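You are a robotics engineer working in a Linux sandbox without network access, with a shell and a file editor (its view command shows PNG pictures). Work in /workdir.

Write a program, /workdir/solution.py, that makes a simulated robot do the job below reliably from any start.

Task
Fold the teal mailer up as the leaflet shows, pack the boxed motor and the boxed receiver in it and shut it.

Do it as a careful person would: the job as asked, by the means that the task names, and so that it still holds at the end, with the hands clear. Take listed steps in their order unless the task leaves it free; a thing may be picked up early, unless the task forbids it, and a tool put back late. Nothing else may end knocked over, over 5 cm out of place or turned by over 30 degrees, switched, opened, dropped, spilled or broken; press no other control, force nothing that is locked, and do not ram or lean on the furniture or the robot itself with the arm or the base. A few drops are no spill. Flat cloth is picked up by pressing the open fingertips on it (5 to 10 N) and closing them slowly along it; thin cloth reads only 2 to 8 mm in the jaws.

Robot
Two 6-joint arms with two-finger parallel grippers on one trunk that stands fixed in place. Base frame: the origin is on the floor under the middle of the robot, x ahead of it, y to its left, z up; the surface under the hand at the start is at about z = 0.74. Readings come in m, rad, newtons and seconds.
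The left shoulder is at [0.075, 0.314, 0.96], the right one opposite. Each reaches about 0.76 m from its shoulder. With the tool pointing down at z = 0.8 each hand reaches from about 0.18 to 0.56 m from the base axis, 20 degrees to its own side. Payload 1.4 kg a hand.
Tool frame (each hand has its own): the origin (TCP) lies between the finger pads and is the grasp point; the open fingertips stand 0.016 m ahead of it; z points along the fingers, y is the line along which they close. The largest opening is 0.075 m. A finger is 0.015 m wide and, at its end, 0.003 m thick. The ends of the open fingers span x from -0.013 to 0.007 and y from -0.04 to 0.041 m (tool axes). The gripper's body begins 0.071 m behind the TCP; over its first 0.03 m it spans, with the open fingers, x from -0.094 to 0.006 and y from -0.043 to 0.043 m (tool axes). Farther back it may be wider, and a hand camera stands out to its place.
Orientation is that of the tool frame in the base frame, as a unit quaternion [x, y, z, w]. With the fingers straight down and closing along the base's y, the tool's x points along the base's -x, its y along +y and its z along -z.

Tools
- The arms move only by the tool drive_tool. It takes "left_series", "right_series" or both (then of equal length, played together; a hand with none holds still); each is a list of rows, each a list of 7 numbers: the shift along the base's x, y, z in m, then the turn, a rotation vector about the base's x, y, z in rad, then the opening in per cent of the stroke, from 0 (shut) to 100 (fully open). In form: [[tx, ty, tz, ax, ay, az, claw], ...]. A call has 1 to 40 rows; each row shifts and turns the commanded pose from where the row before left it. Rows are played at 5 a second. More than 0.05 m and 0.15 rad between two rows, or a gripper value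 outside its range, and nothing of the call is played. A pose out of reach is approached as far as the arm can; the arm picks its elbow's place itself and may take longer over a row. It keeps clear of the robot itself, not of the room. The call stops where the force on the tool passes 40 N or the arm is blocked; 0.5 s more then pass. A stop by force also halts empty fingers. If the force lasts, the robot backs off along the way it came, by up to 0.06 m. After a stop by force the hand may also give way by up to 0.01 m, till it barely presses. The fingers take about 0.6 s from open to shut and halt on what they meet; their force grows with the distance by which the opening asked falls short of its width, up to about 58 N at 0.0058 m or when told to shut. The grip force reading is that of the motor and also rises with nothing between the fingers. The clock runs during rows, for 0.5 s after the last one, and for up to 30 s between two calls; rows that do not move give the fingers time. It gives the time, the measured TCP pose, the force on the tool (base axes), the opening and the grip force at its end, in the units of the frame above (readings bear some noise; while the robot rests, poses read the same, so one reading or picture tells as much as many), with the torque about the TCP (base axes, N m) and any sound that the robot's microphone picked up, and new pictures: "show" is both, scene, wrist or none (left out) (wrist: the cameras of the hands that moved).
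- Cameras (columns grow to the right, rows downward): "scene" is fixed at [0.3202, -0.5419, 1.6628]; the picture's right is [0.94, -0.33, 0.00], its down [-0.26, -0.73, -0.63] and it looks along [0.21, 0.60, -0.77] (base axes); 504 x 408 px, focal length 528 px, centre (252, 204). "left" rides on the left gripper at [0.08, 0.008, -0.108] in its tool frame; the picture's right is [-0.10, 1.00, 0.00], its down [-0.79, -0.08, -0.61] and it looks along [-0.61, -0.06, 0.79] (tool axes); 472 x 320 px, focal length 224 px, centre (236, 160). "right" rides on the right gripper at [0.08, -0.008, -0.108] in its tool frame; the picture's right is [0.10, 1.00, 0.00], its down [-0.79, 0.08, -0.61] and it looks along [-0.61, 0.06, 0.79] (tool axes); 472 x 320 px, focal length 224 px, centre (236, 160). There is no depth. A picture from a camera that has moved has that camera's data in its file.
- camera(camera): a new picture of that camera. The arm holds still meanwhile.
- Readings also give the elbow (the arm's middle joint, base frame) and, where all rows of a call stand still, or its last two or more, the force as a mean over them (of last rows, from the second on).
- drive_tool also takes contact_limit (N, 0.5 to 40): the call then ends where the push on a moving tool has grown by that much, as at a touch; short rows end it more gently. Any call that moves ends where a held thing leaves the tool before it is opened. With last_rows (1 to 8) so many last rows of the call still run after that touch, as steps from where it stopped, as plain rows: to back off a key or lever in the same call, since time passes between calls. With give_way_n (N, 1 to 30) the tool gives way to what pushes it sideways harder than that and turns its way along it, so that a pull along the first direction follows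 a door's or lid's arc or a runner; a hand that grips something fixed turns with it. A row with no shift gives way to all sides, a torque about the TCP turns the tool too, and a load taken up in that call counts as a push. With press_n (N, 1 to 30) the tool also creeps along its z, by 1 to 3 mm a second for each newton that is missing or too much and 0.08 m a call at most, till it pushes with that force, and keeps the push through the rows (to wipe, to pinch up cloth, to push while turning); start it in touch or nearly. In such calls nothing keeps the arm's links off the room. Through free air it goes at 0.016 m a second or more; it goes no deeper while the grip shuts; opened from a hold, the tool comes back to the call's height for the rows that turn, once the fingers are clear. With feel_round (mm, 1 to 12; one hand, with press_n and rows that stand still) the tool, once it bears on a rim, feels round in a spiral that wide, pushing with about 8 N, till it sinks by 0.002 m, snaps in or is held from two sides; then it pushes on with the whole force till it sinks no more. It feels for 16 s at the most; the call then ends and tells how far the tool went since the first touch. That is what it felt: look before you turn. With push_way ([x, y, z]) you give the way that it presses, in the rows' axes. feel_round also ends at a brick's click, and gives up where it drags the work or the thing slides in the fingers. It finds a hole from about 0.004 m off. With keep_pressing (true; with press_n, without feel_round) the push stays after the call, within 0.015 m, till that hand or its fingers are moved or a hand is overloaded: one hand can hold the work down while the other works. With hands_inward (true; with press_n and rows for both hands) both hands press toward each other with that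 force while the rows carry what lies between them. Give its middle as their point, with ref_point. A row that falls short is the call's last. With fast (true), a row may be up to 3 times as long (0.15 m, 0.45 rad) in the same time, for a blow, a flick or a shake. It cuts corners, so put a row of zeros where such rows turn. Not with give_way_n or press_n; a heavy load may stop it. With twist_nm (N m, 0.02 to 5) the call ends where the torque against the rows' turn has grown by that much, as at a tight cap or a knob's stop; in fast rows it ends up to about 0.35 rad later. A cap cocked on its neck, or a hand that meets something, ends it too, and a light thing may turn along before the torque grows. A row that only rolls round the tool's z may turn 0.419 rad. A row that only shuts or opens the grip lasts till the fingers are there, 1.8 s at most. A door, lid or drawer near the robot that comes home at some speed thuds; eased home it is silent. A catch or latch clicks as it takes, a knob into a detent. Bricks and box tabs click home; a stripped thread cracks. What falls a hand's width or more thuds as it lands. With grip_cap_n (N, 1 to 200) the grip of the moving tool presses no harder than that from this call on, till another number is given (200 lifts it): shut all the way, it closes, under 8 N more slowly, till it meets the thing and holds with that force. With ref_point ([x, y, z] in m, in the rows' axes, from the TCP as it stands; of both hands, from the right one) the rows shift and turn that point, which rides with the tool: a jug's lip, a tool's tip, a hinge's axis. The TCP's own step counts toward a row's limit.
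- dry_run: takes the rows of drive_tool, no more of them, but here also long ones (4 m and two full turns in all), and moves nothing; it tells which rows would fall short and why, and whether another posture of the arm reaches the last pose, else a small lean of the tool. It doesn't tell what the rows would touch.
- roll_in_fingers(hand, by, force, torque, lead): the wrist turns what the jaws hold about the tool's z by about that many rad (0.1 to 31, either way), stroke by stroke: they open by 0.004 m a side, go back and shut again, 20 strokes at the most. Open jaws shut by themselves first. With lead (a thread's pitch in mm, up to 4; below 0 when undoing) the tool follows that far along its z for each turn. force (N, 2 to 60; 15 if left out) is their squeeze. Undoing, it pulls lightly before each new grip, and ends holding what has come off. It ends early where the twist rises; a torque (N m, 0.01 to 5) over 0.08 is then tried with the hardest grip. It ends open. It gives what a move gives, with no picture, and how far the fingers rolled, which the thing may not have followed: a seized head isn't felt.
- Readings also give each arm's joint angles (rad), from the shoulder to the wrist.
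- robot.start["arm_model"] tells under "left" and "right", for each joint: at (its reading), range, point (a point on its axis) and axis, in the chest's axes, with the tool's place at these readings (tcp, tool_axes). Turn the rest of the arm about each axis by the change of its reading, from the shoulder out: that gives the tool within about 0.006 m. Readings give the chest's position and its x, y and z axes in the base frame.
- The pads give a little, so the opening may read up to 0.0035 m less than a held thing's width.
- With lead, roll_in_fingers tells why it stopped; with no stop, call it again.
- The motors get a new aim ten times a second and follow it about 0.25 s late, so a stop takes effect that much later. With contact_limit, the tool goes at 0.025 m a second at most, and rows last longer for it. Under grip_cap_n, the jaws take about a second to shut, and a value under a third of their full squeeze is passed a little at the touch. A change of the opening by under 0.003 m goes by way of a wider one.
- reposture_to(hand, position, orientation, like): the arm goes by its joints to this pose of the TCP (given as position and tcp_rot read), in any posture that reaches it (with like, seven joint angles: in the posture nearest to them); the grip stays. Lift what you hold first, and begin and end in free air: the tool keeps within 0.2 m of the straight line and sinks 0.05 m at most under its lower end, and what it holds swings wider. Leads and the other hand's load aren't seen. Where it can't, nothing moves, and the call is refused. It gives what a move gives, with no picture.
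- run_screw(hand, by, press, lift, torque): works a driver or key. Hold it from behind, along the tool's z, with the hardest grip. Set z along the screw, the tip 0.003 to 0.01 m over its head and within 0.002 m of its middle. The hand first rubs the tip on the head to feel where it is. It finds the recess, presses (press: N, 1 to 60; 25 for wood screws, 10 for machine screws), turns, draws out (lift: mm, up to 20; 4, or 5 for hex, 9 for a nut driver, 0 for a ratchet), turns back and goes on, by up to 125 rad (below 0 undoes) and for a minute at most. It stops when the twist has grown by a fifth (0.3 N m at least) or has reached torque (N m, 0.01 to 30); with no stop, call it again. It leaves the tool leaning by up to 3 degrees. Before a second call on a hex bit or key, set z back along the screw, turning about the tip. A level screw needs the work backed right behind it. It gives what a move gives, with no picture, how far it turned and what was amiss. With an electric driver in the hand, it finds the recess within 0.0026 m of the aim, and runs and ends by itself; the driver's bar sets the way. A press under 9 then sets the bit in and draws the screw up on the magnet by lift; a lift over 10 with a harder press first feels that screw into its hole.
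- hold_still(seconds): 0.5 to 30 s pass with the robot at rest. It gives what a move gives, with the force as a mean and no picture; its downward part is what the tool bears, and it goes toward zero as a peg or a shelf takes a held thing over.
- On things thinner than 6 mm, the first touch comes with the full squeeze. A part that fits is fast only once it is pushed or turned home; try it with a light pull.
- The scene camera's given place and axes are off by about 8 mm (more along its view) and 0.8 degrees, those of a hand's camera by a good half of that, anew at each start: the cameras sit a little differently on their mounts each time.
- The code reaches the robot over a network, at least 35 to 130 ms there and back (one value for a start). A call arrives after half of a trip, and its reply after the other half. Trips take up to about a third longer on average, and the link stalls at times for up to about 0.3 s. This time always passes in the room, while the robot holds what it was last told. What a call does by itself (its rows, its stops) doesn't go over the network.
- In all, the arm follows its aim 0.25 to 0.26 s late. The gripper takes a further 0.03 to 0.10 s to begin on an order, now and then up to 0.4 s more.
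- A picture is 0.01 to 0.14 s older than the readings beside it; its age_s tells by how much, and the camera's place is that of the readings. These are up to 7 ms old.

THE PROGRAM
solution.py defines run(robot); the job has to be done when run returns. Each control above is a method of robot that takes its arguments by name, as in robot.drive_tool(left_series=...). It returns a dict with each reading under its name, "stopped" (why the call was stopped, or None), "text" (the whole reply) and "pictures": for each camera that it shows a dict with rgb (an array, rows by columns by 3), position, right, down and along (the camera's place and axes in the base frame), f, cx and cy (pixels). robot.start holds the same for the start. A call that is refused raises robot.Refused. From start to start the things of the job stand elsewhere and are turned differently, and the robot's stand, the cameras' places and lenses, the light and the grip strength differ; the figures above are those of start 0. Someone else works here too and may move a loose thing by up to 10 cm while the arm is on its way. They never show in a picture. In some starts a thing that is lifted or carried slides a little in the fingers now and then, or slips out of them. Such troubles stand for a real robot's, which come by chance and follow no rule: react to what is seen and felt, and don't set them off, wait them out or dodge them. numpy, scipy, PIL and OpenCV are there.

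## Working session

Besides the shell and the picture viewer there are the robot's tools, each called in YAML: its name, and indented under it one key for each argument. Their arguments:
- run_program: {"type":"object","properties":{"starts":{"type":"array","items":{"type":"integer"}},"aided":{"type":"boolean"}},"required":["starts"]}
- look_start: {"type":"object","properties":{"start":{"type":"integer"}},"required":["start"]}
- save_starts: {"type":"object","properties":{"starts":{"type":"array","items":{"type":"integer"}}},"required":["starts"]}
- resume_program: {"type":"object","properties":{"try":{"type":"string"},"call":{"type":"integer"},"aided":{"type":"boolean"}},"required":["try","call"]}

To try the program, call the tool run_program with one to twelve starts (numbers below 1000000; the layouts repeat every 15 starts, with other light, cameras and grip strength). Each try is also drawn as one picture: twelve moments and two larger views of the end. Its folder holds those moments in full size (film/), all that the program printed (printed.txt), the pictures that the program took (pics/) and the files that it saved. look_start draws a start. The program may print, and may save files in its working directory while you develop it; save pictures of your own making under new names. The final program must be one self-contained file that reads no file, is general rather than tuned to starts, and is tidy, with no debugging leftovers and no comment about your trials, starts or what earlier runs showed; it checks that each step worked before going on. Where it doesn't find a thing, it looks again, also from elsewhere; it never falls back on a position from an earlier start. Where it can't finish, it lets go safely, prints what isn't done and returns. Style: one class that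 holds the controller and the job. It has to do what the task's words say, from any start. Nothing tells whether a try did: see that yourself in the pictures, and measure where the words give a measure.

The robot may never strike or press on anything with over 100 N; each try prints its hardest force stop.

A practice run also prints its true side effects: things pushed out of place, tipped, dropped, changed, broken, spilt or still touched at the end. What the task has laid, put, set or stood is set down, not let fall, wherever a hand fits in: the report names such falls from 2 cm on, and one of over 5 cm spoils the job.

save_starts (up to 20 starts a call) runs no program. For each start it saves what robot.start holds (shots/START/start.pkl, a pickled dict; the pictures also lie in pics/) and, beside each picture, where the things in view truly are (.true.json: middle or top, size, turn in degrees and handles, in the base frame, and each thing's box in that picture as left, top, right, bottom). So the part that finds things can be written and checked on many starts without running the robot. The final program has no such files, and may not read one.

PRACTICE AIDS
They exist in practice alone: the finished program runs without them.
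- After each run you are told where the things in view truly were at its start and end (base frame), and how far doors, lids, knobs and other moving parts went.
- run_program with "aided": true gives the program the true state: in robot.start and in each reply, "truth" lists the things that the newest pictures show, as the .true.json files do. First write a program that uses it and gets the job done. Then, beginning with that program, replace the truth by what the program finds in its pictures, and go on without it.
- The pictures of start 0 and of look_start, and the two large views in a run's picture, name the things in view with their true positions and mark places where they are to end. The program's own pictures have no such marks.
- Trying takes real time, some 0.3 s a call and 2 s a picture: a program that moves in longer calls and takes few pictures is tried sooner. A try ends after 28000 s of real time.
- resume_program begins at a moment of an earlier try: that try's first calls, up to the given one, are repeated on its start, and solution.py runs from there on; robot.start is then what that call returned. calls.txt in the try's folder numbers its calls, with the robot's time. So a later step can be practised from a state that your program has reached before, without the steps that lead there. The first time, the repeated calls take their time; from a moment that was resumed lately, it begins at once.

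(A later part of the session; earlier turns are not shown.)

```bash
cd /workdir/src; cat 5_tools.py 6_walls.py 7_sides.py 8_lid.py x/a.py
```

```text
    # ---- Handling card ----

    def lie(self, side, name, degrees=None):
        """Where a panel's flat coordinates lie for the right hand, at its own or another angle."""
        panel = name if name in BLANK else (name, side)
        state = self.state.copy()
        if degrees is not None:
            state[2 + PANELS.index(panel)] = np.radians(degrees)
        mirror = np.diag([side, 1., 1, 1])
        return mirror @ np.linalg.inv(self.mailer()) @ self.panel_frames(state)[0][PANELS.index(panel)] @ mirror

    @staticmethod
    def ahead(axes, way, finger=None):
        """How far the end of the shut fingers, or of one finger, reaches along `way` from its middle."""
        return np.abs(way @ axes) @ (6, 2.5 if finger is None else 1.25, 0)

    def against(self, side, name, point, axes, push=(0, 0, 0), gap=0):
        """A waypoint with the shut fingertips behind a point of a panel and the fingers just touching
        its outer face or its edge; `push` is in the panel's axes."""
        panel = self.lie(side, name)
        local = FINGER_EDGES @ (panel[:3, :3].T @ axes).T + (*point, 0)
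        behind = self.panel_at(local[:, :2]) == 1 + PANELS.index(name if name in BLANK else (name, RIGHT))
        return self.at(side, carry(panel, (*point, -gap - local[behind, 2].max())), axes, push=panel[:3, :3] @ push)

    def hold(self, side, place, axes, force=15):
        """Pin the card to the table with shut fingers."""
        x, y, z = place
        z += self.ahead(axes, Z)
        self.move({side: [self.at(side, (x, y, z) - axes[:, 2] * 45, axes), self.at(side, (x, y, z + 6), axes)]})
        self.move({side: [self.at(side, (x, y, z), axes), self.at(side, (x, y, z), axes, push=-force * Z)]}, 4)

    def let_go(self, side, back=15):
        self.move({side: [self.here(side), self.here(side, 6 * Z),
                          self.here(side, -back * self.arms[side].goal[:3, 2])]}, 12)

    def pry(self, side, name, edge, outward, axes, degrees, force, opening=60):
        """Lift a flat panel by the friction of one fingertip on its edge."""
        lower = axes[:, 1] * -np.sign(axes[2, 1]) * (opening / 2 + 1.25)
        offset = outward * self.ahead(axes, outward, 1) + Z * self.ahead(axes, Z, 1) - lower

        def go(pace, *steps):
            path = []
            for angle, gap, rise, inward, up in steps:
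                panel = self.lie(side, name, angle)
                path.append(self.at(side, carry(panel, edge) + offset + gap * outward + rise * Z, axes, opening,
                                    panel[:3, :3] @ (up * Z - inward * outward)))
            self.move({side: path}, pace)

        go(35, (0, 12, 35, 0, 0), (0, 7, 6, 0, 0))
        self.look(side)
        go(4, (0, 7, 0, 0, 0), (0, 7, 0, 0, -4))
        go(3, (0, 0, 0, 2.5, -4), (0, 0, 0, force + 2.5, -3.5))
        go(3, (0, 0, 0, force, -1), (0, 0, 0, force, 0),
           *[(angle, 0, 0, force, force * .4) for angle in np.linspace(0, degrees, 5)[1:]])
        self.log(self.peek(side))  #D
        go(6, (degrees * .6, 0, 0, force / 2, 0), (degrees / 2, 0, 0, 0, 0), (degrees / 2, 20, 0, 0, 0))

    def note(self, side, name, degrees, doubt=8):
        self.expect(name if name in BLANK else (name, side), degrees, doubt)

    def pinch(self, side, name, degrees, point, axes, opening=0, back=0, **options):
        """A waypoint with the fingers about a panel that stands at this angle; `axes` are given for the flat panel."""
        panel = self.lie(side, name, degrees)
        return self.at(side, carry(panel, (*point, CARD / 2) - back * axes[:, 2]), panel[:3, :3] @ axes, opening, **options)

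    def shifted(self, side, point, shift):
        """A waypoint shifted along the mailer's axes, without its push."""
        shift = self.mailer()[:3, :3] @ (np.array(shift) * (side, 1, 1))
        return SimpleNamespace(pose=frame(place=shift) @ point.pose, opening=point.opening, push=np.zeros(3))
    # ---- Front and back walls, and their ears ----

    def tipped(self, y, degrees):
        """The mailer's frame when it is tipped about a line on the table; above 0 its lid rises."""
        return self.mailer() @ hinge(X, Y * y, np.radians(degrees))

    def tip_up(self, side, x, degrees):
        """Tip the mailer's front up by pressing the leaning back wall down. Gives the way back."""
        def presser(share, gap=0):
            place = carry(self.lie(side, 'back', self.angle('back') - share * degrees), (x, 90, CARD + 3 + gap))
            return self.at(side, place, attitude(14, 45, 85))

        self.move({side: [presser(0, 40), presser(0, 8)]})
        self.move({side: [presser(share) for share in np.linspace(0, 1, 6)]}, 6)
        return [presser(.5), presser(0, 5), presser(0, 40)]

    def start_back_wall(self):
        """Pry up an ear of the back wall, and lift the wall by it."""
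        axes = attitude(48, 90, 0, 5)
        above = axes[:, 1] * np.sign(axes[2, 1]) * 13

        def scoop(x, z, push=0):
            return self.at(RIGHT, (x, 72, z) + above, axes, 24, -push * X)

        def grip(degrees, opening, back=0):
            self.expect('back', degrees, 5)
            place = carry(self.lie(RIGHT, 'back ear', 42), (97, 72, CARD / 2))
            tool = turn(X, degrees) @ axes
            return self.at(RIGHT, place - back * tool[:, 2], tool, opening)

        self.hold(LEFT, (10, 20, CARD), attitude(35, 70, 10), 16)
        self.pry(RIGHT, 'back ear', (119, 68, 0), X, attitude(8, 90, 0, -18), 48, 5)
        self.note(RIGHT, 'back ear', 11)
        self.move({RIGHT: [self.at(RIGHT, (160, 72, 45), axes, 24)]})
        self.look(RIGHT)
        self.let_go(LEFT, 30)
        self.hold(LEFT, (-30, 15, CARD), attitude(48, 0, 90), 18)
        self.move({RIGHT: [scoop(140, 22), scoop(126, 4)]})
        self.move({RIGHT: [scoop(102, 3, 1.5)]}, 4)
        self.move({RIGHT: [grip(0, 10), grip(0, 0)]}, 3)
        self.move({RIGHT: [grip(degrees, 0) for degrees in (10, 20, 30, 40)]}, 5)
        self.move({RIGHT: [grip(20, 0), grip(20, 20), grip(20, 20, 45)]}, 6)
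        self.note(RIGHT, 'back ear', 21)
        self.expect('back', 15, 6)
        self.look(RIGHT)

    def raise_back_wall(self):
        def poker(degrees, force, gap=0):
            angles = [np.interp(degrees, (15, 60, 90, 120), column)
                      for column in zip((55, 70, 0), (55, 85, 0), (52, 95, 0), (50, 100, 15))]
            self.expect('back', degrees, 8)
            self.expect('lid', force * 7, 4)
            return self.against(RIGHT, 'tuck', (np.interp(degrees, (50, 100), (54, 40)), 198), attitude(*angles),
                                force * np.array([0, -.3, 1]), gap)

        under = poker(self.angle('back'), 0, 5)
        self.move({RIGHT: [self.shifted(RIGHT, under, (80, -40, 60)), self.shifted(RIGHT, under, (30, -3, 12))]})
        self.move({RIGHT: [under]}, 6)
        self.move({RIGHT: [poker(degrees, 1.5) for degrees in range(20, 116, 10)]}, 10)
        self.log('poked', self.peek(RIGHT))  #D
        self.move({RIGHT: [poker(*step) for step in [(100, 1.2), (85, .8), (70, .4), (60, 0)]]}, 15)
        self.move({RIGHT: [self.shifted(RIGHT, poker(60, 0), (45, 0, 35)),
                           self.at(RIGHT, (150, 50, 200), attitude(40, 80, 10)),
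                           self.at(RIGHT, (190, -20, 130), attitude(35, 70, 20))]})
        self.expect('back', 50, 10)
        self.expect('lid', 8, 5)
        self.let_go(LEFT, 40)
        self.move({LEFT: [self.at(LEFT, (60, 10, 110), attitude(25, 55, 60))]})
        self.look(RIGHT, LEFT)

    def raise_front_wall(self, most=112):
        rest, axes = self.angle('back'), attitude(90, 0, 90, -15)

        def grip(tip, slope, opening=0, back=0, down=0):
            return self.pinch(RIGHT, 'front', slope - tip, (35, -80), axes, opening, back,
                              origin=self.tipped(44.5, -tip), push=turn(X, tip) @ Z * -down)

        tip = rest - 3
        release = self.tip_up(LEFT, 50, tip)
        self.move({RIGHT: [grip(tip, tip, 50, 70)]})
        self.log('tipped', self.peek(RIGHT, 0))  #D
        self.move({RIGHT: [grip(tip, tip, 50), grip(tip, tip, 25), grip(tip, tip)]}, 8)
        self.move({LEFT: release + [self.at(LEFT, (140, 40, 130), attitude(25, 70, 45))]}, 20)
        self.log('pinched', self.arms[RIGHT].width, self.peek(LEFT))  #D
        self.move({RIGHT: [grip(tip * (1 - share), tip + (62 - tip) * min(1, 2 * share), down=3) for share in (.25, .5, .75, 1)]}, 8)
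        self.log('down', self.peek(LEFT))  #D
        self.move({RIGHT: [grip(0, slope, down=6) for slope in np.linspace(70, most, 5)]}, 8)
        self.log('most', self.peek(LEFT))  #D
        self.move({RIGHT: [grip(0, 90, down=3), grip(0, 70, down=1), grip(0, 58), grip(0, 58, 30), grip(0, 58, 30, 60)]}, 12)
        self.expect('front', most / 2, 8)
        self.look(RIGHT, LEFT, shift=8)

    def crease_front_wall(self):
        """Fold the front wall as far as it goes and hold it there, so that it springs back to near upright."""
        def poker(degrees, force=0, gap=0):
            self.expect('front', degrees, 8)
            return self.against(RIGHT, 'front', (48, -88), attitude(32, 25, 75, -12), force * Z, gap)

        behind = poker(self.angle('front'), gap=6)
        self.move({LEFT: [self.at(LEFT, (75, 15, 100), attitude(35, 75, 45))]})
        self.hold(LEFT, (30, 25, CARD), attitude(35, 75, 45), 18)
        self.move({RIGHT: [self.shifted(RIGHT, behind, (15, -20, 40)), behind]}, 15)
        self.move({RIGHT: [poker(degrees, 3) for degrees in range(75, 126, 12)] + [poker(135, 4)]}, 6)
        self.wait(12)
        self.move({RIGHT: [poker(degrees, (degrees - 75) / 25) for degrees in range(120, 74, -15)]
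                   + [poker(72, gap=6), self.shifted(RIGHT, poker(72, gap=6), (15, -15, 50))]}, 10)
        self.expect('front', 80, 8)
        self.let_go(LEFT, 80)
        self.look(RIGHT, LEFT, shift=8)

    def fold_ear(self, side, wall):
        """Fold an ear nearly flat and hold it there, so that it springs back to square."""
        name, rest = wall + ' ear', self.angle(wall)
        point, first, last = {'front': ((108, -66), (40, 92, -25, -8), (40, 92, -25, -8)),
                              'back': ((109, 72), (55, 102, -5, -21), (55, 90, -15, -25))}[wall]
        start = self.angle((name, side))

        def poker(degrees, force=0, gap=0):
            self.note(side, name, degrees)
            self.expect(wall, rest + force * 6 * np.cos(np.radians(degrees)), 3)
            axes = attitude(*np.add(first, np.clip(degrees / 45, 0, 1) * np.subtract(last, first)))
            return self.against(side, name, point, axes, force * Z, gap)

        behind = poker(start, gap=5)
        self.move({side: [self.shifted(side, behind, (60, -10, 50)), self.shifted(side, behind, (32, 0, 6))]})
        self.move({side: [behind]}, 6)
        self.move({side: [poker(degrees, 1.8) for degrees in np.linspace(start + 8, 152, 12)]}, 6)
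        self.log(name, self.peek(side))  #D
        self.wait(10)
        self.move({side: [poker(130, 1.1), poker(108, .5), poker(90), poker(82, gap=6)]}, 10)
        self.move({side: [self.shifted(side, poker(82, gap=6), (45, -5, 30))]})
        self.note(side, name, 88)
        self.look(side)

    def pin(self, side, tipped=0):
        """Hold the mailer's floor down for the other hand, after bringing it back from being tipped."""
        def finger(degrees, height, shift=(0, 0, 0), lean=.33, force=0):
            place = carry(np.linalg.inv(self.mailer()) @ self.tipped(44.5, -degrees), (20, 2, height))
            return self.at(side, place + shift, turn(X, -lean * degrees) @ attitude(14, 60, 0), push=-force * Z)

        self.move({side: [finger(tipped, 9, (12, .6 * tipped - 8, 75), 0), finger(tipped, 17)]})
        self.move({side: [finger(degrees, 8) for degrees in np.linspace(tipped, 0, 4)[:4 if tipped else 1]]
                   + [finger(0, 4.5), finger(0, 4.5, force=16)]}, 6)

    def stand_by(self, side):
        self.move({side: [self.at(side, (190, -20, 130), attitude(30, 70, 20))]})

    def fold_ears(self, side):
        self.stand_by(side)
        self.pin(-side)
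        for wall in ('front', 'back'):
            self.fold_ear(side, wall)
        self.let_go(-side, 70)

    # ---- Side walls ----

    def note_strip(self, side, *degrees):
        for name, value in zip(('outer', 'top', 'inner'), degrees):
            self.note(side, name, value, 8 if name == 'outer' else 4)

    def lift_strip(self, side):
        """Get the fingertips under a side strip while the mailer is tipped, and crease its outer wall."""
        def poker(degrees, force=0, gap=0):
            self.note_strip(side, degrees, force * 3, force * 2)
            return self.against(side, 'inner', (185, -8), attitude(50, 90, 0, -20), force * Z, gap)

        under = self.at(side, (187, -10, 9), attitude(50, 90, 0, -20))
        self.move({side: [self.shifted(side, under, (70, 0, 90)), self.shifted(side, under, (60, 0, 30))]})
        self.move({-side: [self.at(-side, (40, 50, 140), attitude(14, 45, 70))]})
        release = self.tip_up(-side, 28, self.angle('back') - 5)
        self.move({side: [self.shifted(side, under, (30, 0, 3)), under]}, 12)
        self.log('under', self.peek(side))  #D
        self.move({-side: release + [self.at(-side, (35, 65, 125), attitude(14, 60, 50))]}, 15)
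        self.pin(-side, self.angle('back'))
        self.log('pinned', self.peek(-side))  #D
        self.move({side: [poker(degrees, 1.4) for degrees in range(20, 91, 10)]}, 8)
        self.log('raised', self.peek(-side))  #D
        self.move({side: [poker(70, .7), poker(48), poker(40, gap=10)]}, 14)
        self.move({side: [self.shifted(side, poker(40, gap=10), (45, 0, 15))]})
        self.note_strip(side, 41, 1, 1)
        self.look(side, -side, shift=8)

    def wrap_strip(self, side):
        """Lead the strip over the ears with one finger, then squeeze its tab into the slot."""
        def finger(angles, normal=0, push=(0, 0, 0), gap=0, opening=58):
            self.note_strip(side, *angles)
            opening = min(opening, .7 * sum(angles))
            panel = self.lie(side, 'inner')
            tilt = np.interp(sum(angles), (90, 135, 160, 195, 220, 240), (48, 50, 40, 31, 18, 4))
            axes = attitude(tilt, 90, 0, np.interp(sum(angles), (100, 200), (-20, -32)))
            place = carry(panel, (188, -17, -gap - self.ahead(axes, panel[:3, 2], 1)))
            return self.at(side, place + turn(Y, tilt) @ X * opening / 2, axes, opening, panel[:3, 2] * normal + push)

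        def jaws(opening, height=21, outside=86, down=0):
            return self.at(side, (outside - max(opening, 10) / 2, -12, height), attitude(-1, 90, 0, -32), opening, -down * Z)

        start = finger([self.angle((name, side)) for name in ('outer', 'top', 'inner')], gap=5)
        self.move({side: [self.shifted(side, start, (35, 0, -5))]})
        self.move({side: [start]}, 10)
        for group in [[((60, 3, 2), 1), ((75, 4, 3), 1.3), ((89, 6, 5), 1.6), ((90, 16, 12), 2.6),
                       ((90, 35, 11), 2.2), ((90, 55, 9), 1.8, -.5 * X), ((90, 75, 10), 1.5, -X)],
                      [((89, 92, 18), 1.8, -X), ((88, 92, 40), 2), ((88, 90, 60), 2)]]:
            self.move({side: [finger(*step) for step in group]}, 5)
            self.log(group[-1][0], self.peek(-side))  #D
        self.move({side: [finger((88, 90, 60), 2, opening=opening) for opening in (50, 42, 36)]}, 5)
        self.move({side: [jaws(28), jaws(28), jaws(22), jaws(22), jaws(16), jaws(16)]}, 5)
        self.clicked = False
        for opening in (13, 11.5, 10, 8):
            self.move({side: [self.here(side, opening=opening + 7)] * 3 + [jaws(opening + 7, 26)] * 2}, 4)
            self.move({side: [jaws(opening, 26), jaws(opening, 26), jaws(opening, 22, down=3), jaws(opening, 15, down=4)]}, 3)
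            self.log(opening, self.peek(-side))  #D
            if self.clicked:
                break
        self.move({side: [jaws(30, outside=95)] * 3}, 5)
        self.log('open', self.peek(-side))  #D
        self.move({side: [jaws(30, 90, 95)]}, 12)
        self.note_strip(side, 89, 82, 97)

    def press_wall(self, side):
        """Press a side wall's top level, so that its tab goes home and its creases take a set."""
        def presser(height, force=0):
            return self.at(side, (78, -15, height), attitude(22, 55, 70), push=-force * Z)

        self.move({side: [presser(85), presser(68)]}, 15)
        self.move({side: [presser(61), presser(61, 12)]}, 3)
        self.log('pressed', self.peek(-side))  #D
        self.wait(10)
        self.move({side: [presser(61), presser(90)]}, 8)
        self.log('free', self.peek(-side))  #D
        self.note_strip(side, 89, 87, 92)

    def hold_back_wall(self, side):
        """Take the back wall by an ear, stand it upright and press the ear down on the floor."""
        def grip(degrees, opening=0, back=0, down=0):
            self.expect('back', degrees, 3)
            return self.pinch(side, 'back ear', 90, (105, 73), axes, opening, back, push=-down * Z)

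        rest = self.angle('back')
        self.expect('back', 90, 3)
        axes = self.lie(side, 'back ear', 90)[:3, :3].T @ attitude(2, 90, 0, -47)
        self.move({side: [grip(rest, 30, 90), grip(rest, 30, 45)]})
        self.move({side: [grip(rest, 30), grip(rest, 12), grip(rest, 0), grip(rest, 0)]}, 10)
        self.move({side: [grip(degrees, down=5) for degrees in np.linspace(rest, 91, 5)] + [grip(91, down=18)]}, 6)
        self.note(side, 'back ear', 90, 4)

    def clamp(self, side):
        """Hold the mailer by the top of a finished side wall."""
        def jaws(height, opening, down=0):
            return self.at(side, (79.7, -6 - (height - 46) * 1.2, height), attitude(3, 90, 0, -52), opening, -down * Z)

        self.move({side: [jaws(100, 34), jaws(70, 34), jaws(46, 34)]}, 20)
        self.move({side: [jaws(46, 16), jaws(46, 4), jaws(46, 4), jaws(46, 4, 6)]})

    def release(self, side, back=60):
        self.move({side: [self.here(side)]})
        self.move({side: [self.here(side, opening=30)] * 3}, 12)
        self.move({side: [self.here(side, -back * self.arms[side].goal[:3, 2])]}, 15)

    # ---- Lid ----

    def fold_wing(self, side, most=158):
        """Fold a wing nearly flat and hold it there, so that it springs back to square."""
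        start, rest = self.angle(('wing', side)), self.angle('lid')

        def poker(degrees, force=0, gap=0):
            self.note(side, 'wing', degrees)
            self.expect('lid', rest + force * 4 * np.cos(np.radians(degrees)), 3)
            return self.against(side, 'wing', (109, 153), attitude(55, 85, 0, -20), force * Z, gap)

        behind = poker(start, gap=5)
        self.move({side: [self.shifted(side, behind, (60, -10, 40)), self.shifted(side, behind, (32, 0, 6))]})
        self.move({side: [behind]}, 6)
        self.move({side: [poker(degrees, 1.6) for degrees in np.linspace(start + 8, most, 12)]}, 6)
        self.log('wing', self.peek(side, -side))  #D
        self.wait(10)
        self.move({side: [poker(135, 1), poker(112, .5), poker(92), poker(85, gap=8)]}, 10)
        self.move({side: [self.shifted(side, poker(85, gap=8), (45, -5, 30))]})
        self.note(side, 'wing', most * .6)
        self.look(side)
def exp(j):
    j.verbose=False
    j.fold_ears(RIGHT);j.fold_ears(LEFT);j.mark('ears')
    j.lift_strip(RIGHT);j.let_go(LEFT,110);j.lift_strip(LEFT);j.let_go(RIGHT,110);j.stand_by(RIGHT);j.look(RIGHT,LEFT,shift=6);j.mark('lifted');j.verbose=True
    j.hold_back_wall(LEFT);j.look(RIGHT,shift=6);j.mark('held');j.verbose=False
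    j.wrap_strip(RIGHT);j.look(RIGHT);j.press_wall(RIGHT);j.stand_by(RIGHT);j.release(LEFT);j.stand_by(LEFT);j.look(RIGHT,LEFT);j.mark('right')
    j.clamp(RIGHT);j.look(LEFT);j.wrap_strip(LEFT);j.look(LEFT);j.press_wall(LEFT);j.stand_by(LEFT);j.release(RIGHT);j.stand_by(RIGHT);j.look(RIGHT,LEFT);j.mark('sides')
```

```bash
cd /workdir/src; cat 2_see.py 4_lay.py dev.py mk.py 9_tail.py; cat ../dev/sim.py
```

```text
    # ---- The mailer's model ----

    def build_blank(self):
        """A map of the flat blank's panels, and points along their edges."""
        self.panel_map = np.zeros((720, 840), np.uint8)
        points, normals, owners = [], [], []
        for index, (_, _, _, outline) in enumerate(BLANK.values()):
            outline = np.array(outline, float)
            cv2.fillPoly(self.panel_map, [np.int32(((outline + (210, 110)) * 2 - .5) * 8)], index + 1, shift=3)
            for start, end in zip(outline, np.roll(outline, -1, 0)):
                length = np.linalg.norm(end - start)
                count = int(length / 4)
                points += [start + (end - start) * (k + .5) / count for k in range(count)]
                normals += [np.array([end[1] - start[1], start[0] - end[0], 0]) / length] * count
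                owners += [index] * count
        self.edge_points, self.edge_normals, self.edge_owners = map(np.array, (points, normals, owners))
        self.edge_is_cut = self.panel_at(self.edge_points + self.edge_normals[:, :2]) == 0
        self.rides_on = np.eye(len(PANELS), dtype=bool)
        for index, (parent, *_) in enumerate(BLANK.values()):
            if parent:
                self.rides_on[index] |= self.rides_on[PANELS.index(parent)]

    def panel_at(self, points):
        cells = np.clip((points + (210, 110)) * 2, 0, (839, 719)).astype(int)
        return self.panel_map[cells[..., 1], cells[..., 0]]

    def mailer(self, state=None):
        """The state holds the mailer's x, y and yaw, then the angle of each crease."""
        x, y, yaw = (self.state if state is None else state)[:3]
        return frame(spin(Z * yaw), (x, y, TABLE))

    def angle(self, panel):
        return np.degrees(self.state[2 + PANELS.index(panel)])

    def expect(self, panel, degrees, doubt):
        """Note where a crease should now stand, give or take `doubt` degrees."""
        index = 2 + PANELS.index(panel)
        self.state[index] = np.radians(degrees)
        self.spread[index], self.spread[:, index] = 0, 0
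        self.spread[index, index] = np.radians(doubt) ** 2

    def panel_frames(self, state):
        """For each panel: where its flat coordinates lie, its crease's axis and a point on that."""
        frames, axes, pivots = [self.mailer(state)], [Z], [self.mailer(state)[:3, 3]]
        for (parent, away, crease, _), angle in zip(list(BLANK.values())[1:], state[3:]):
            held_by, axis, pivot = frames[PANELS.index(parent)], cross(away, Z), away * crease + Z * CARD / 2
            frames.append(held_by @ hinge(axis, pivot, angle))
            axes.append(held_by[:3, :3] @ axis)
            pivots.append(carry(held_by, pivot))
        return np.array(frames), np.array(axes), np.array(pivots)

    def depths(self, frames, eye, targets):
        """Where the rays from the eye meet each panel, as a share of the way to their targets."""
        result = np.full((len(frames), len(targets)), np.inf)
        for index, pose in enumerate(frames):
            start, rays = (eye - pose[:3, 3]) @ pose[:3, :3], (targets - eye) @ pose[:3, :3]
            for face in (0, CARD):
                share = (face - start[2]) / np.where(np.abs(rays[:, 2]) < 1e-6, 1e-6, rays[:, 2])
                hit = (share > 0) & (self.panel_at(start[:2] + rays[:, :2] * share[:, None]) == index + 1)
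                result[index, hit] = np.minimum(result[index, hit], share[hit])
        return result

    # ---- Pictures ----

    @staticmethod
    def given_camera(picture):
        axes = np.array([picture[key] for key in ('right', 'down', 'along')]).T
        return frame(Rotation.from_matrix(axes).as_matrix(), np.array(picture['position']) * 1e3)

    def wrist_camera(self, arm, tip, errors):
        return tip @ nudge(arm.mount, errors[22:])

    def take(self, side):
        """A view from a hand's camera, or with side 0 from the scene camera."""
        name = HANDS.get(side, 'scene')
        reply = self.robot.camera(camera=name)
        picture = reply['pictures'][name]
        self.calls += 1  #D
        self.keep_truth(reply)  #D
        rgb = picture['rgb'].astype(np.float32)
        red, green, blue = np.moveaxis(rgb, 2, 0)
        teal = (np.clip(((green - red) / (green + red + 10) - .06) / .14, 0, 1)
                * np.clip((.14 - np.abs((blue - green) / (blue + green + 10) + .01)) / .04, 0, 1))
        view = SimpleNamespace(side=side, rgb=rgb, teal=teal, tint=green - red, focal=picture['f'],
                               centre=np.array([picture['cx'], picture['cy']]) - .5)
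        if side:
            arm = self.arms[side]
            arm.local = np.zeros(6)
            tip = self.true_pose(arm, arm.joints)
            view.joints, view.pivot = arm.joints, tip[:3, 3]
            view.camera, view.doubt = self.wrist_camera(arm, tip, arm.errors), np.r_[[1.2] * 3, [.004] * 3]
        else:
            given = self.given_camera(picture)
            view.pivot = given[:3, 3]
            view.camera, view.doubt = nudge(given, self.scene_error), np.r_[[1] * 3, [.001] * 3]
        view.twist = np.zeros(6)
        view.hidden = self.robot_mask(view)
        return view

    @staticmethod
    def camera_of(view):
        pivot = frame(place=view.pivot)
        return nudge(pivot, view.twist) @ np.linalg.inv(pivot) @ view.camera

    def project(self, view, points):
        local = carry(np.linalg.inv(self.camera_of(view)), points)
        return view.centre + view.focal * local[..., :2] / np.maximum(local[..., 2:], 5)

    def on_level(self, view, pixels, height):
        """The points at a height over the table that these pixels show."""
        camera = self.camera_of(view)
        rays = np.c_[(pixels - view.centre) / view.focal, np.ones(len(pixels))] @ camera[:3, :3].T
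        return camera[:3, 3] + rays * ((TABLE + height - camera[2, 3]) / np.minimum(rays[:, 2], -1e-3))[:, None]

    @staticmethod
    def hand_shape(width):
        """Convex pieces of a hand, by their corners in the tip's frame."""
        def block(*spans):
            return np.stack(np.meshgrid(*spans), -1).reshape(-1, 3)
        pieces = [block((-102, 7), (-47, 47), (-102, -76)), block((-74, -14), (-30, 30), (-215, -100)),
                  block((-100, 7), (-28 - width / 2, 28 + width / 2), (-80, -72))]
        for sign in (1, -1):
            cuts = [block((least, 6), sign * (width / 2 + np.array([0, thick])), [-behind])
                    for behind, least, thick in FINGER]
            pieces += [np.vstack(pair) for pair in zip(cuts, cuts[1:])]
        return pieces + [block((-15, 75), (-13, 13), (-144, -134)), block((72, 106), (-20, 20), (-152, -120))]

    def robot_mask(self, view):
        """The part of a picture that the robot may cover."""
        mask = np.zeros(view.teal.shape, np.uint8)
        cube = np.stack(np.meshgrid(*[(-1, 1)] * 3), -1).reshape(-1, 3)
        to_camera = np.linalg.inv(view.camera)
        for side, arm in self.arms.items():
            tip = self.true_pose(arm, arm.joints)
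            pieces = [carry(tip, piece) for piece in self.hand_shape(arm.width)]
            if side == view.side:
                pieces = pieces[:-2]
            else:
                points = self.chain(arm, arm.joints)[1]
                pieces += [np.vstack([a + 36 * cube, b + 36 * cube]) for a, b in zip(points, points[1:])]
            for piece in pieces:
                piece = piece[carry(to_camera, piece)[:, 2] > 10]
                if len(piece) > 2:
                    pixels = np.clip(self.project(view, piece), -3000, 3000).astype(np.int32)
                    cv2.fillConvexPoly(mask, cv2.convexHull(pixels), 1)
        return cv2.dilate(mask, np.ones((7, 7), np.uint8))

    @staticmethod
    def sample(image, pixels, outside=0):
        return map_coordinates(image, [pixels[..., 1], pixels[..., 0]], order=1, cval=outside)

    def visible_edges(self, view, state):
        """The edge points that should show in a view as a step from teal to another colour."""
        frames, axes, pivots = self.panel_frames(state)
        eye = self.camera_of(view)[:3, 3]
        poses = frames[self.edge_owners]
        upper = np.einsum('ni,ni->n', eye - poses[:, :3, 3], poses[:, :3, 2]) > CARD / 2
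        points = np.einsum('nij,nj->ni', poses[:, :3, :3], np.c_[self.edge_points, CARD * upper]) + poses[:, :3, 3]
        normals = np.einsum('nij,nj->ni', poses[:, :3, :3], self.edge_normals)
        pixels = self.project(view, points)
        keep = np.flatnonzero(self.sample(view.hidden, pixels, 1) == 0)
        points, normals, pixels, faces = points[keep], normals[keep], pixels[keep], poses[keep, :3, 2]
        along = self.project(view, points + cross(faces, normals)) - pixels
        across = along[:, ::-1] * (1, -1) / np.maximum(np.linalg.norm(along, axis=1), 1e-6)[:, None]
        zoom = np.einsum('ni,ni->n', self.project(view, points + normals) - pixels, across)
        across *= np.sign(zoom)[:, None]
        back = points + faces * np.where(upper[keep], -CARD, CARD)[:, None]
        rim = np.einsum('ni,ni->n', self.project(view, back) - pixels, across)
        distance = np.linalg.norm(points - eye, axis=1)
        camera = self.camera_of(view)
        outward = across @ camera[:3, :2].T * (distance / view.focal)[:, None]
        inside, outside = np.split(self.depths(frames, eye, np.vstack(
            [points - 1.5 * outward, points + (2 + np.maximum(rim, 0))[:, None] * outward])), 2, axis=1)
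        owners = self.edge_owners[keep]
        own = inside[owners, np.arange(len(keep))]
        cut = self.edge_is_cut[keep]
        usable = (np.isfinite(own) & (inside.min(0) > own - 1 / distance) & (np.abs(zoom) > .1)
                  & np.where(cut, (rim > 1.2) & (outside.min(0) > 1) | np.isinf(outside.min(0)),
                             (rim < 0) & np.isinf(outside.min(0))))
        return SimpleNamespace(points=points[usable], pixels=pixels[usable], across=across[usable],
                               owners=owners[usable], axes=axes, pivots=pivots)

    def find_steps(self, view, edges, reach):
        """For each edge point, how far off the nearest clear step lies and how clear it is."""
        span = int(min(30, 2.5 * reach.max() + 2))
        offsets = np.arange(-span - 2, span + 2.1, .5)
        line = edges.pixels[:, None] + edges.across[:, None] * offsets[:, None]
        teal, tint = self.sample(view.teal, line, np.nan), self.sample(view.tint, line)
        teal[self.sample(view.hidden, line) > 0] = np.nan
        step = np.nan_to_num(np.minimum(teal[:, :-8], teal[:, 1:-7] + .3) - np.minimum(teal[:, 6:-2], teal[:, 8:]))
        step *= np.clip((tint[:, 3:-5] - tint[:, 5:-3]) / (.25 * np.abs(tint[:, :-8]) + 3), 0, 2) / 4 + .5
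        rows = np.arange(len(step))
        best = np.argmax(step * np.exp(-.5 * (offsets[4:-4] / (1.5 * reach[:, None] + 1.5)) ** 2), axis=1)
        window = np.minimum.accumulate(tint[rows[:, None], best[:, None] + np.arange(9)][:, 1:], axis=1)
        share = (window - window[:, -1:]) / (window[:, :1] - window[:, -1:] + 1e-3)
        return offsets[best] + .25 + share.sum(1) / 2, np.clip((step[rows, best] - .2) / .4, 0, 1)

    def edge_slopes(self, view, edges):
        """How each edge point moves across its edge with the state and with the camera."""
        camera = self.camera_of(view)
        local = carry(np.linalg.inv(camera), edges.points)
        pull = np.c_[edges.across, -np.einsum('ni,ni->n', edges.across, local[:, :2]) / local[:, 2]]
        pull = pull * (view.focal / local[:, 2:]) @ camera[:3, :3].T
        swing = cross(edges.axes, edges.points[:, None] - edges.pivots)
        by_state = np.c_[pull[:, :2], np.einsum('nki,ni->nk', swing, pull) * self.rides_on[edges.owners]]
        return by_state, -np.c_[pull, cross(edges.points - view.pivot, pull)]

    def fit(self, views, state, spread, start=None, widths=(12, 8, 5, 3, 2, 1.2, .8, .8)):
        """Fit the model's edges to the views. Gives the state, its spread and the share of edges found."""
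        size = len(state)
        prior = np.diag(np.r_[np.zeros(size), np.concatenate([view.doubt ** 2 for view in views])])
        prior[:size, :size] = spread
        mean = np.r_[state, np.zeros(6 * len(views))]
        guess = np.r_[state if start is None else start, np.concatenate([view.twist for view in views])]
        for width in widths:
            matrix = np.linalg.inv(prior)
            vector = matrix @ (mean - guess)
            found, sought = np.zeros((2, len(PANELS)))
            for number, view in enumerate(views):
                edges = view.edges = self.visible_edges(view, guess[:size])
                if not len(edges.points):
                    continue
                slopes = np.zeros((len(edges.points), len(guess)))
                slopes[:, :size], slopes[:, size + 6 * number:][:, :6] = self.edge_slopes(view, edges)
                reach = np.clip(np.sqrt(np.einsum('ni,ij,nj->n', slopes, prior, slopes)), .8, width)
                misses, clear = self.find_steps(view, edges, reach)
                weights = clear / (1 + (misses / reach) ** 2) ** 2 / (reach + .4) ** 2
                matrix += slopes.T @ (slopes * weights[:, None])
                vector += slopes.T @ (weights * misses)
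                view.hits = (clear > .3) & (np.abs(misses) < 1.5)
                found += np.bincount(edges.owners, view.hits, len(PANELS))
                sought += np.bincount(edges.owners, minlength=len(PANELS))
            guess = guess + np.linalg.solve(matrix, vector)
            for view, twist in zip(views, guess[size:].reshape(-1, 6)):
                view.twist = twist
        return SimpleNamespace(state=guess[:size], spread=np.linalg.inv(matrix)[:size, :size], found=found,
                               sought=sought, share=found.sum() / max(sought.sum(), 30),
                               certainty=matrix[size:, size:])

    def silhouette(self, view, state):
        mask = np.zeros(view.teal.shape, np.uint8)
        to_camera = np.linalg.inv(self.camera_of(view))
        for pose, (*_, outline) in zip(self.panel_frames(state)[0], BLANK.values()):
            points = carry(pose, np.c_[outline, np.full(len(outline), CARD / 2)])
            points = points[carry(to_camera, points)[:, 2] > 10]
            if len(points) > 2:
                cv2.fillPoly(mask, [np.int32(np.clip(self.project(view, points), -3000, 3000) * 8)], 1, shift=3)
        return mask

    def from_above(self, view, image, middle, half, cell):
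        """An image redrawn as a map of the table about `middle`, rows along x and columns along y."""
        ticks = np.arange(-half, half + 1, cell)
        grid = np.stack(np.meshgrid(middle[0] + ticks, middle[1] + ticks, [TABLE + CARD], indexing='ij'), -1)
        pixels = self.project(view, grid[:, :, 0]).astype(np.float32)
        return cv2.remap(image.astype(np.float32), pixels[..., 0], pixels[..., 1], cv2.INTER_LINEAR)

    def search(self, views, state, half, yaws):
        """The state with the place and yaw at which the mailer best covers the teal in the views."""
        cell, size = 4, 252
        maps = [self.from_above(view, (2 * view.teal - 1) * (1 - view.hidden), state, half + size, cell)
                for view in views]
        best = (-np.inf, state)
        for yaw in yaws:
            trial = np.r_[state[:2], state[2] + np.radians(yaw), state[3:]]
            score = 0
            for view, evidence in zip(views, maps):
                if state[3:].any():
                    shape = self.from_above(view, self.silhouette(view, trial), state, size, cell)
                else:
                    ticks = np.arange(-size, size + 1, cell)
                    flat = np.stack(np.meshgrid(ticks, ticks, indexing='ij'), -1) @ spin(Z * trial[2])[:2, :2]
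                    shape = np.float32(self.panel_at(flat) > 0)
                score = score + cv2.matchTemplate(evidence, shape, cv2.TM_CCORR)
            trial[:2] += np.array(np.unravel_index(np.argmax(score), score.shape)) * cell - half
            best = max(best, (score.max(), trial), key=lambda pair: pair[0])
        return best[1]

    def look(self, *sides, shift=4):
        """Update the mailer's model from these cameras; it may have slid by `shift` mm."""
        since = self.calls  #D
        views = [self.take(side) for side in sides]
        spread = self.spread + np.diag(np.r_[shift, shift, shift / 150, [.01] * (len(PANELS) - 1)] ** 2)
        start = self.state.copy()
        true = self.true_angles(since)  #D
        self.save_look(views, spread, true)  #D
        for p, a in true.items(): start[2 + PANELS.index(p)] = np.radians(a)  #D
        self.state = start  #D
        fit = self.fit(views, self.state, spread, start)
        self.report(views, fit, true)  #D
        assert fit.share > .4  #D
        if fit.share > .6:
            self.state, self.spread = fit.state, fit.spread
            for view in views:
                if view.side:
                    self.arms[view.side].local = view.twist
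        for arm in self.arms.values():
            arm.goal = self.true_pose(arm, arm.wanted)

    # ---- Laying things out ----

    def find_blank(self):
        origin = self.square_frame((300, 0))
        self.move({side: [self.at(side, (200, 0, 200), attitude(10, 30, 30), STROKE, origin=origin)] for side in HANDS})
        views = [self.take(side) for side in (0, RIGHT, LEFT)]
        self.state[:3] = 450, 0, 0
        self.state = self.search(views, self.state, 280, range(0, 360, 6))
        self.log('found', self.state[:2], np.degrees(self.state[2]))  #D

    def drag_blank(self, target):
        """Slide the flat blank under both hands' fingertips until it lies square at the target."""
        final = carry(self.square_frame(target), BLANK_MIDDLE)
        for _ in range(9):
            middle = carry(self.mailer(), BLANK_MIDDLE)
            swing = wrap(-90 - np.degrees(self.state[2]))
            if abs(swing) < 3 and np.linalg.norm(final - middle) < 9:
                return
            swing = np.clip(swing, -60, 60)

            def stroke(side, share, height, push=(0, 0, 0)):
                place = turn(Z, side * swing * (share - .5)) @ (62, 0, height)
                return self.at(side, place, attitude(28, 65, 5), push=push,
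                               origin=self.square_frame(middle + (final - middle) * share))

            def pressed(side, share, drag):
                point = stroke(side, share, CARD, (0, 0, -4))
                way = stroke(side, share + .01, CARD).pose[:3, 3] - point.pose[:3, 3]
                point.push = point.push + drag * way / (np.linalg.norm(way) + .01)
                return point

            self.move({side: [stroke(side, 0, 45), stroke(side, 0, 12)] for side in HANDS})
            self.move({side: [stroke(side, 0, CARD), pressed(side, 0, 0)] for side in HANDS}, 4)
            self.move({side: [pressed(side, share, 2.5) for share in np.linspace(0, 1, 9)] for side in HANDS}, 8)
            self.move({side: [stroke(side, 1, CARD), stroke(side, 1, 15)] for side in HANDS}, 6)
            origin = self.square_frame(final)
            self.move({side: [self.at(side, (100, -70, 90), attitude(15, 40, 20), origin=origin)] for side in HANDS})
            self.state[2] += np.radians(swing)
            self.state[:2] += (final - carry(self.mailer(), BLANK_MIDDLE))[:2]
            self.look(RIGHT, LEFT, shift=15)
        raise Failed('the blank does not follow the fingertips')

    # ---- development ----
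    calls = 0
    clicked = False
    verbose = True
    truth = {}
    out = None

    def log(self, *a):
        if MailerJob.out is None:
            MailerJob.out = open('log.txt', 'w')
        f = lambda v: np.array2string(v, precision=1, suppress_small=True, max_line_width=200) if isinstance(v, np.ndarray) else (f'{v:.2f}' if isinstance(v, float) else str(v))
        print(self.calls, *map(f, a), file=MailerJob.out, flush=True)

    def keep_truth(self, reply):
        for t in reply.get('truth') or []:
            self.truth[t['name']] = dict(t, call=self.calls)

    def true_angles(self, since):
        out = {}
        for p in PANELS[1:]:
            n = p if isinstance(p, str) else HANDS[p[1]] + ' ' + p[0]
            n = n.replace('wing', 'lid wing').replace('top', 'wall top').replace('outer', 'outer wall').replace('inner', 'inner wall')
            n = {'front': 'front wall', 'back': 'back wall', 'tuck': 'tuck flap'}.get(n, n)
            t = self.truth.get('teal mailer ' + n)
            if t and t['call'] > since:
                out[p] = t['now']
        return out

    @staticmethod
    def short(p):
        return p if isinstance(p, str) else 'RL'[p[1] < 0] + ''.join(w[0] for w in p[0].split())

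    def trace(self, paths):
        M = self.mailer()
        for side in paths if self.verbose or self.reading['stopped'] or 'heard' in self.reading['text'] else ():
            arm = self.arms[side]
            mirror = np.array([side, 1, 1])
            err = (self.true_pose(arm, arm.joints)[:3, 3] - arm.goal[:3, 3]) @ M[:3, :3] * mirror
            ex = [l[:260].replace("out of reach, approached as far as the arm can","OOR") for l in self.reading['text'].split('\n') if not l.startswith(('left_', 'right_', 'left joints', 'right joints', 'time_s', 'chest', 'stops so far'))]
            self.log(' ', arm.name[0], self.tip(side), 'e', err, 'F', self.felt(side) @ M[:3, :3] * mirror, 'w%.0f' % arm.width, *ex, *(['GAP %.0f' % self.gap()] if self.gap() < 35 else []))

    def mark(self, name):
        import pickle
        d = {k: v for k, v in vars(self).items() if k not in ('robot', 'reading', 'panel_map', 'edge_points', 'edge_normals', 'edge_owners', 'edge_is_cut')}
        pickle.dump(d, open(f'mark_{name}.pkl', 'wb'))
        self.log('MARK', name, 't=%.0f' % self.reading['time_s'])

    def overlay(self, view, state, name):
        im = cv2.resize(np.uint8(255 * (view.rgb / 255) ** .8), None, fx=2, fy=2, interpolation=cv2.INTER_CUBIC)
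        if hasattr(view, 'hits') and len(view.hits) == len(view.edges.points):
            for p, h in zip(self.visible_edges(view, state).pixels if 0 else view.edges.pixels, view.hits):
                cv2.circle(im, tuple(np.int32((p * 2 + .5) * 8)), 8, (255, 255, 0) if h else (255, 0, 0), -1, shift=3)
        cv2.drawContours(im, cv2.findContours(cv2.resize(view.hidden, None, fx=2, fy=2), cv2.RETR_LIST, cv2.CHAIN_APPROX_SIMPLE)[0], -1, (120, 120, 255))
        cv2.imwrite(name, im[..., ::-1])

    def save_look(self, views, spread, true):
        import pickle
        vs = [dict(vars(v), rgb=np.uint8(v.rgb), teal=None, tint=None) for v in views]
        pickle.dump((vs, self.state.copy(), spread, true), open(f'look_{self.calls:03d}.pkl', 'wb'))

    def report(self, views, fit, true):
        d = (fit.state[:2] - self.state[:2])
        a = np.degrees(fit.state[3:]); sd = np.degrees(np.sqrt(np.diag(fit.spread)[3:]))
        txt = ' '.join(f"{self.short(p)}={v:.0f}" + (f"~{s:.0f}" if s > 2.5 else '') + (f"({true[p]:.0f})" if p in true else '') for p, v, s in zip(PANELS[1:], a, sd) if abs(v) > 2.5 or abs(true.get(p, 0)) > 1.5)
        self.log('LOOK', [v.side for v in views], '%.2f/%d' % (fit.share, fit.sought.sum()), fit.state[:2], '%.1f' % wrap(np.degrees(fit.state[2])), 'd', d, txt)
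        for v in views:
            self.overlay(v, fit.state, f'v{self.calls:03d}_{HANDS.get(v.side, "scene")[0]}.jpg')

    def peek(self, *sides):
        since = self.calls
        for side in sides:
            self.calls += 1
            self.keep_truth(self.robot.camera(camera=HANDS.get(side, 'scene')))
        t = self.truth.get('teal mailer', {})
        return ' '.join([str(t.get('centre')), str(t.get('yaw'))] + [f'{self.short(p)}={a:.1f}' for p, a in self.true_angles(since).items() if abs(a) > .45])

    _clouds = {}

    def cloud(self, w):
        from scipy.spatial import ConvexHull
        w = int(round(w / 5) * 5)
        if w not in self._clouds:
            P = []
            for piece in self.hand_shape(w):
                for t in piece[ConvexHull(piece).simplices].astype(float):
                    n = int(max(np.linalg.norm(t[0] - t[1]), np.linalg.norm(t[0] - t[2]), np.linalg.norm(t[1] - t[2])) / 9) + 1
                    P += [t[0] + (t[1] - t[0]) * i / n + (t[2] - t[0]) * j / n for i in range(n + 1) for j in range(n + 1 - i)]
            P = np.array(P)
            self._clouds[w] = P[np.unique(np.round(P / 8), axis=0, return_index=True)[1]]
        return self._clouds[w]

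    def body(self, arm, joints):
        pose, p, ax = self.chain(arm, joints)
        links = np.vstack([np.linspace(a, b, 14) for a, b in [(p[2], p[3]), (p[3], p[4]), (p[4], p[5]), (p[4] - 30 * ax[4], p[4] + 30 * ax[4])]])
        return carry(pose, self.cloud(arm.width)), links

    def gap(self, joints=None):
        from scipy.spatial import cKDTree
        if joints is None:
            shift = lambda arm: self.true_pose(arm, arm.joints) @ np.linalg.inv(self.chain(arm, arm.joints)[0])
            a, b = [[carry(shift(arm), q) for q in self.body(arm, arm.joints)] for arm in self.arms.values()]
        else:
            a, b = [self.body(arm, q) for arm, q in zip(self.arms.values(), joints)]
        return min(cKDTree(a[i]).query(b[k], distance_upper_bound=160)[0].min() - 36 * (i + k) for i in (0, 1) for k in (0, 1))

#!/usr/bin/env python3
"""mk.py final | mk.py [exp.py] [RUN mark]"""
import sys,glob,base64,zlib,os,pickle
os.chdir('/workdir/src');a=sys.argv[1:]
parts=sorted(glob.glob('[0-8]*_*.py'));body=''.join(open(p).read() for p in parts)
if a==['final']:
    s=''.join(l for l in (body+open('9_tail.py').read()).splitlines(True) if not l.rstrip().endswith('#D'))
else:
    s=body+open('dev.py').read()
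    if a and a[0].endswith('.py'): s+='\n'+open('x/lib.py').read()+open('x/'+a.pop(0)).read()
    else: s+='\ndef exp(job): job.run()\n'
    if a:
        d=glob.glob(f'/workdir/runs/{a[0]}*')[0];raw=open(f'{d}/mark_{a[1]}.pkl','rb').read()
        s+=f'''
def run(robot):
    import pickle,zlib,base64
    job=MailerJob.__new__(MailerJob);vars(job).update(pickle.loads(zlib.decompress(base64.b64decode({base64.b64encode(zlib.compress(raw))!r}))))
    job.robot,job.reading=robot,robot.start;job.build_blank()
    for arm in job.arms.values(): job.read_arm(arm)
    exp(job)
'''
        print('resume',d[9:],pickle.loads(raw)['calls'])
    else: s+='\ndef run(robot):\n    exp(MailerJob(robot))\n'
open(os.environ.get('OUT','/workdir/solution.py'),'w').write(s)

def run(robot):
    MailerJob(robot).run()
#!/usr/bin/env python3
"""dry-run solution.py offline on a fake robot that goes where it is told (finds unreachable poses and crashes)"""
import sys,os,pickle,glob,numpy as np,runpy,traceback
from scipy.spatial.transform import Rotation
os.makedirs('/tmp/sim',exist_ok=True);os.chdir('/tmp/sim')
G=runpy.run_path('/workdir/solution.py');MJ=G['MailerJob']
st=pickle.load(open('/workdir/shots/3/start.pkl','rb'))
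class Rb:
    start=st;t=0
    def drive_tool(s,**k):
        s.t+=.2*max(len(v) for n,v in k.items() if n.endswith('series'))+.7
        return dict(st,stopped=None,text='',time_s=s.t)
    def hold_still(s,**k): return dict(st,stopped=None,text='',time_s=s.t)
def read_arm(self,arm):
    if not hasattr(arm,'wanted'): return old(self,arm)
    arm.joints=arm.wanted;arm.read=self.chain(arm,arm.joints)[0];arm.width=max(arm.opening,2.5)
old=MJ.read_arm;MJ.read_arm=read_arm
MJ.true_angles=lambda s,k:{p:99 for p in G['PANELS']}
MJ.peek=lambda s,*a:'';MJ.look=lambda s,*a,**k:True;MJ.mark=lambda s,n:None
def trace(self,paths):
    for a in self.arms.values():
        if not hasattr(a,'rows'): a.rows=[(a.wanted,self.solve(a,a.aim,a.wanted)[0],a.opening)]
    rows=[a.rows if a.side in paths else a.rows[-1:] for a in self.arms.values()]
    n=max(map(len,rows));g=[];m=[]
    for i in sorted({*range(0,n,2),n-1}):
        r=[x[min(i,len(x)-1)] for x in rows]
        for a,x in zip(self.arms.values(),r): a.width=x[2]
        g.append([self.gap([x[k] for x in r]) for k in (0,1)]+[i])
    g=np.array(g);w=[]
    for a,rr in zip(self.arms.values(),rows):
        if a.side in paths:
            q=np.array([x[k] for x in rr for k in (0,1)]);mg=np.minimum(q-a.limits[:,0],np.minimum(a.limits[:,1],[9,9,2.75,9,9,9])-q).min(0)
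            if mg.min()<.12: w.append(f'{a.name[0]}J{mg.argmin()+1} {mg.min():.2f}')
    for k,nm in enumerate(('GAP','AIMGAP')):
        if g[:,k].min()<(12,22)[k]: w.append(f'{nm} {g[:,k].min():.0f}@{g[g[:,k].argmin(),2]:.0f}/{n}')
    if os.environ.get('V'): print(self.calls,g.round().tolist())
    if w: print(self.calls,[f'{f.name}:{f.lineno}' for f in traceback.extract_stack()[-5:-2] if 'solution' in f.filename],*w)
MJ.trace=trace
MJ.log=lambda s,*a:print(*a) if a and a[0]=='UNREACH' else None
r=Rb()
try: G['run'](r);print('ok t=%.0f'%r.t)
except Exception: print(traceback.format_exc(limit=-5)[-900:])
```

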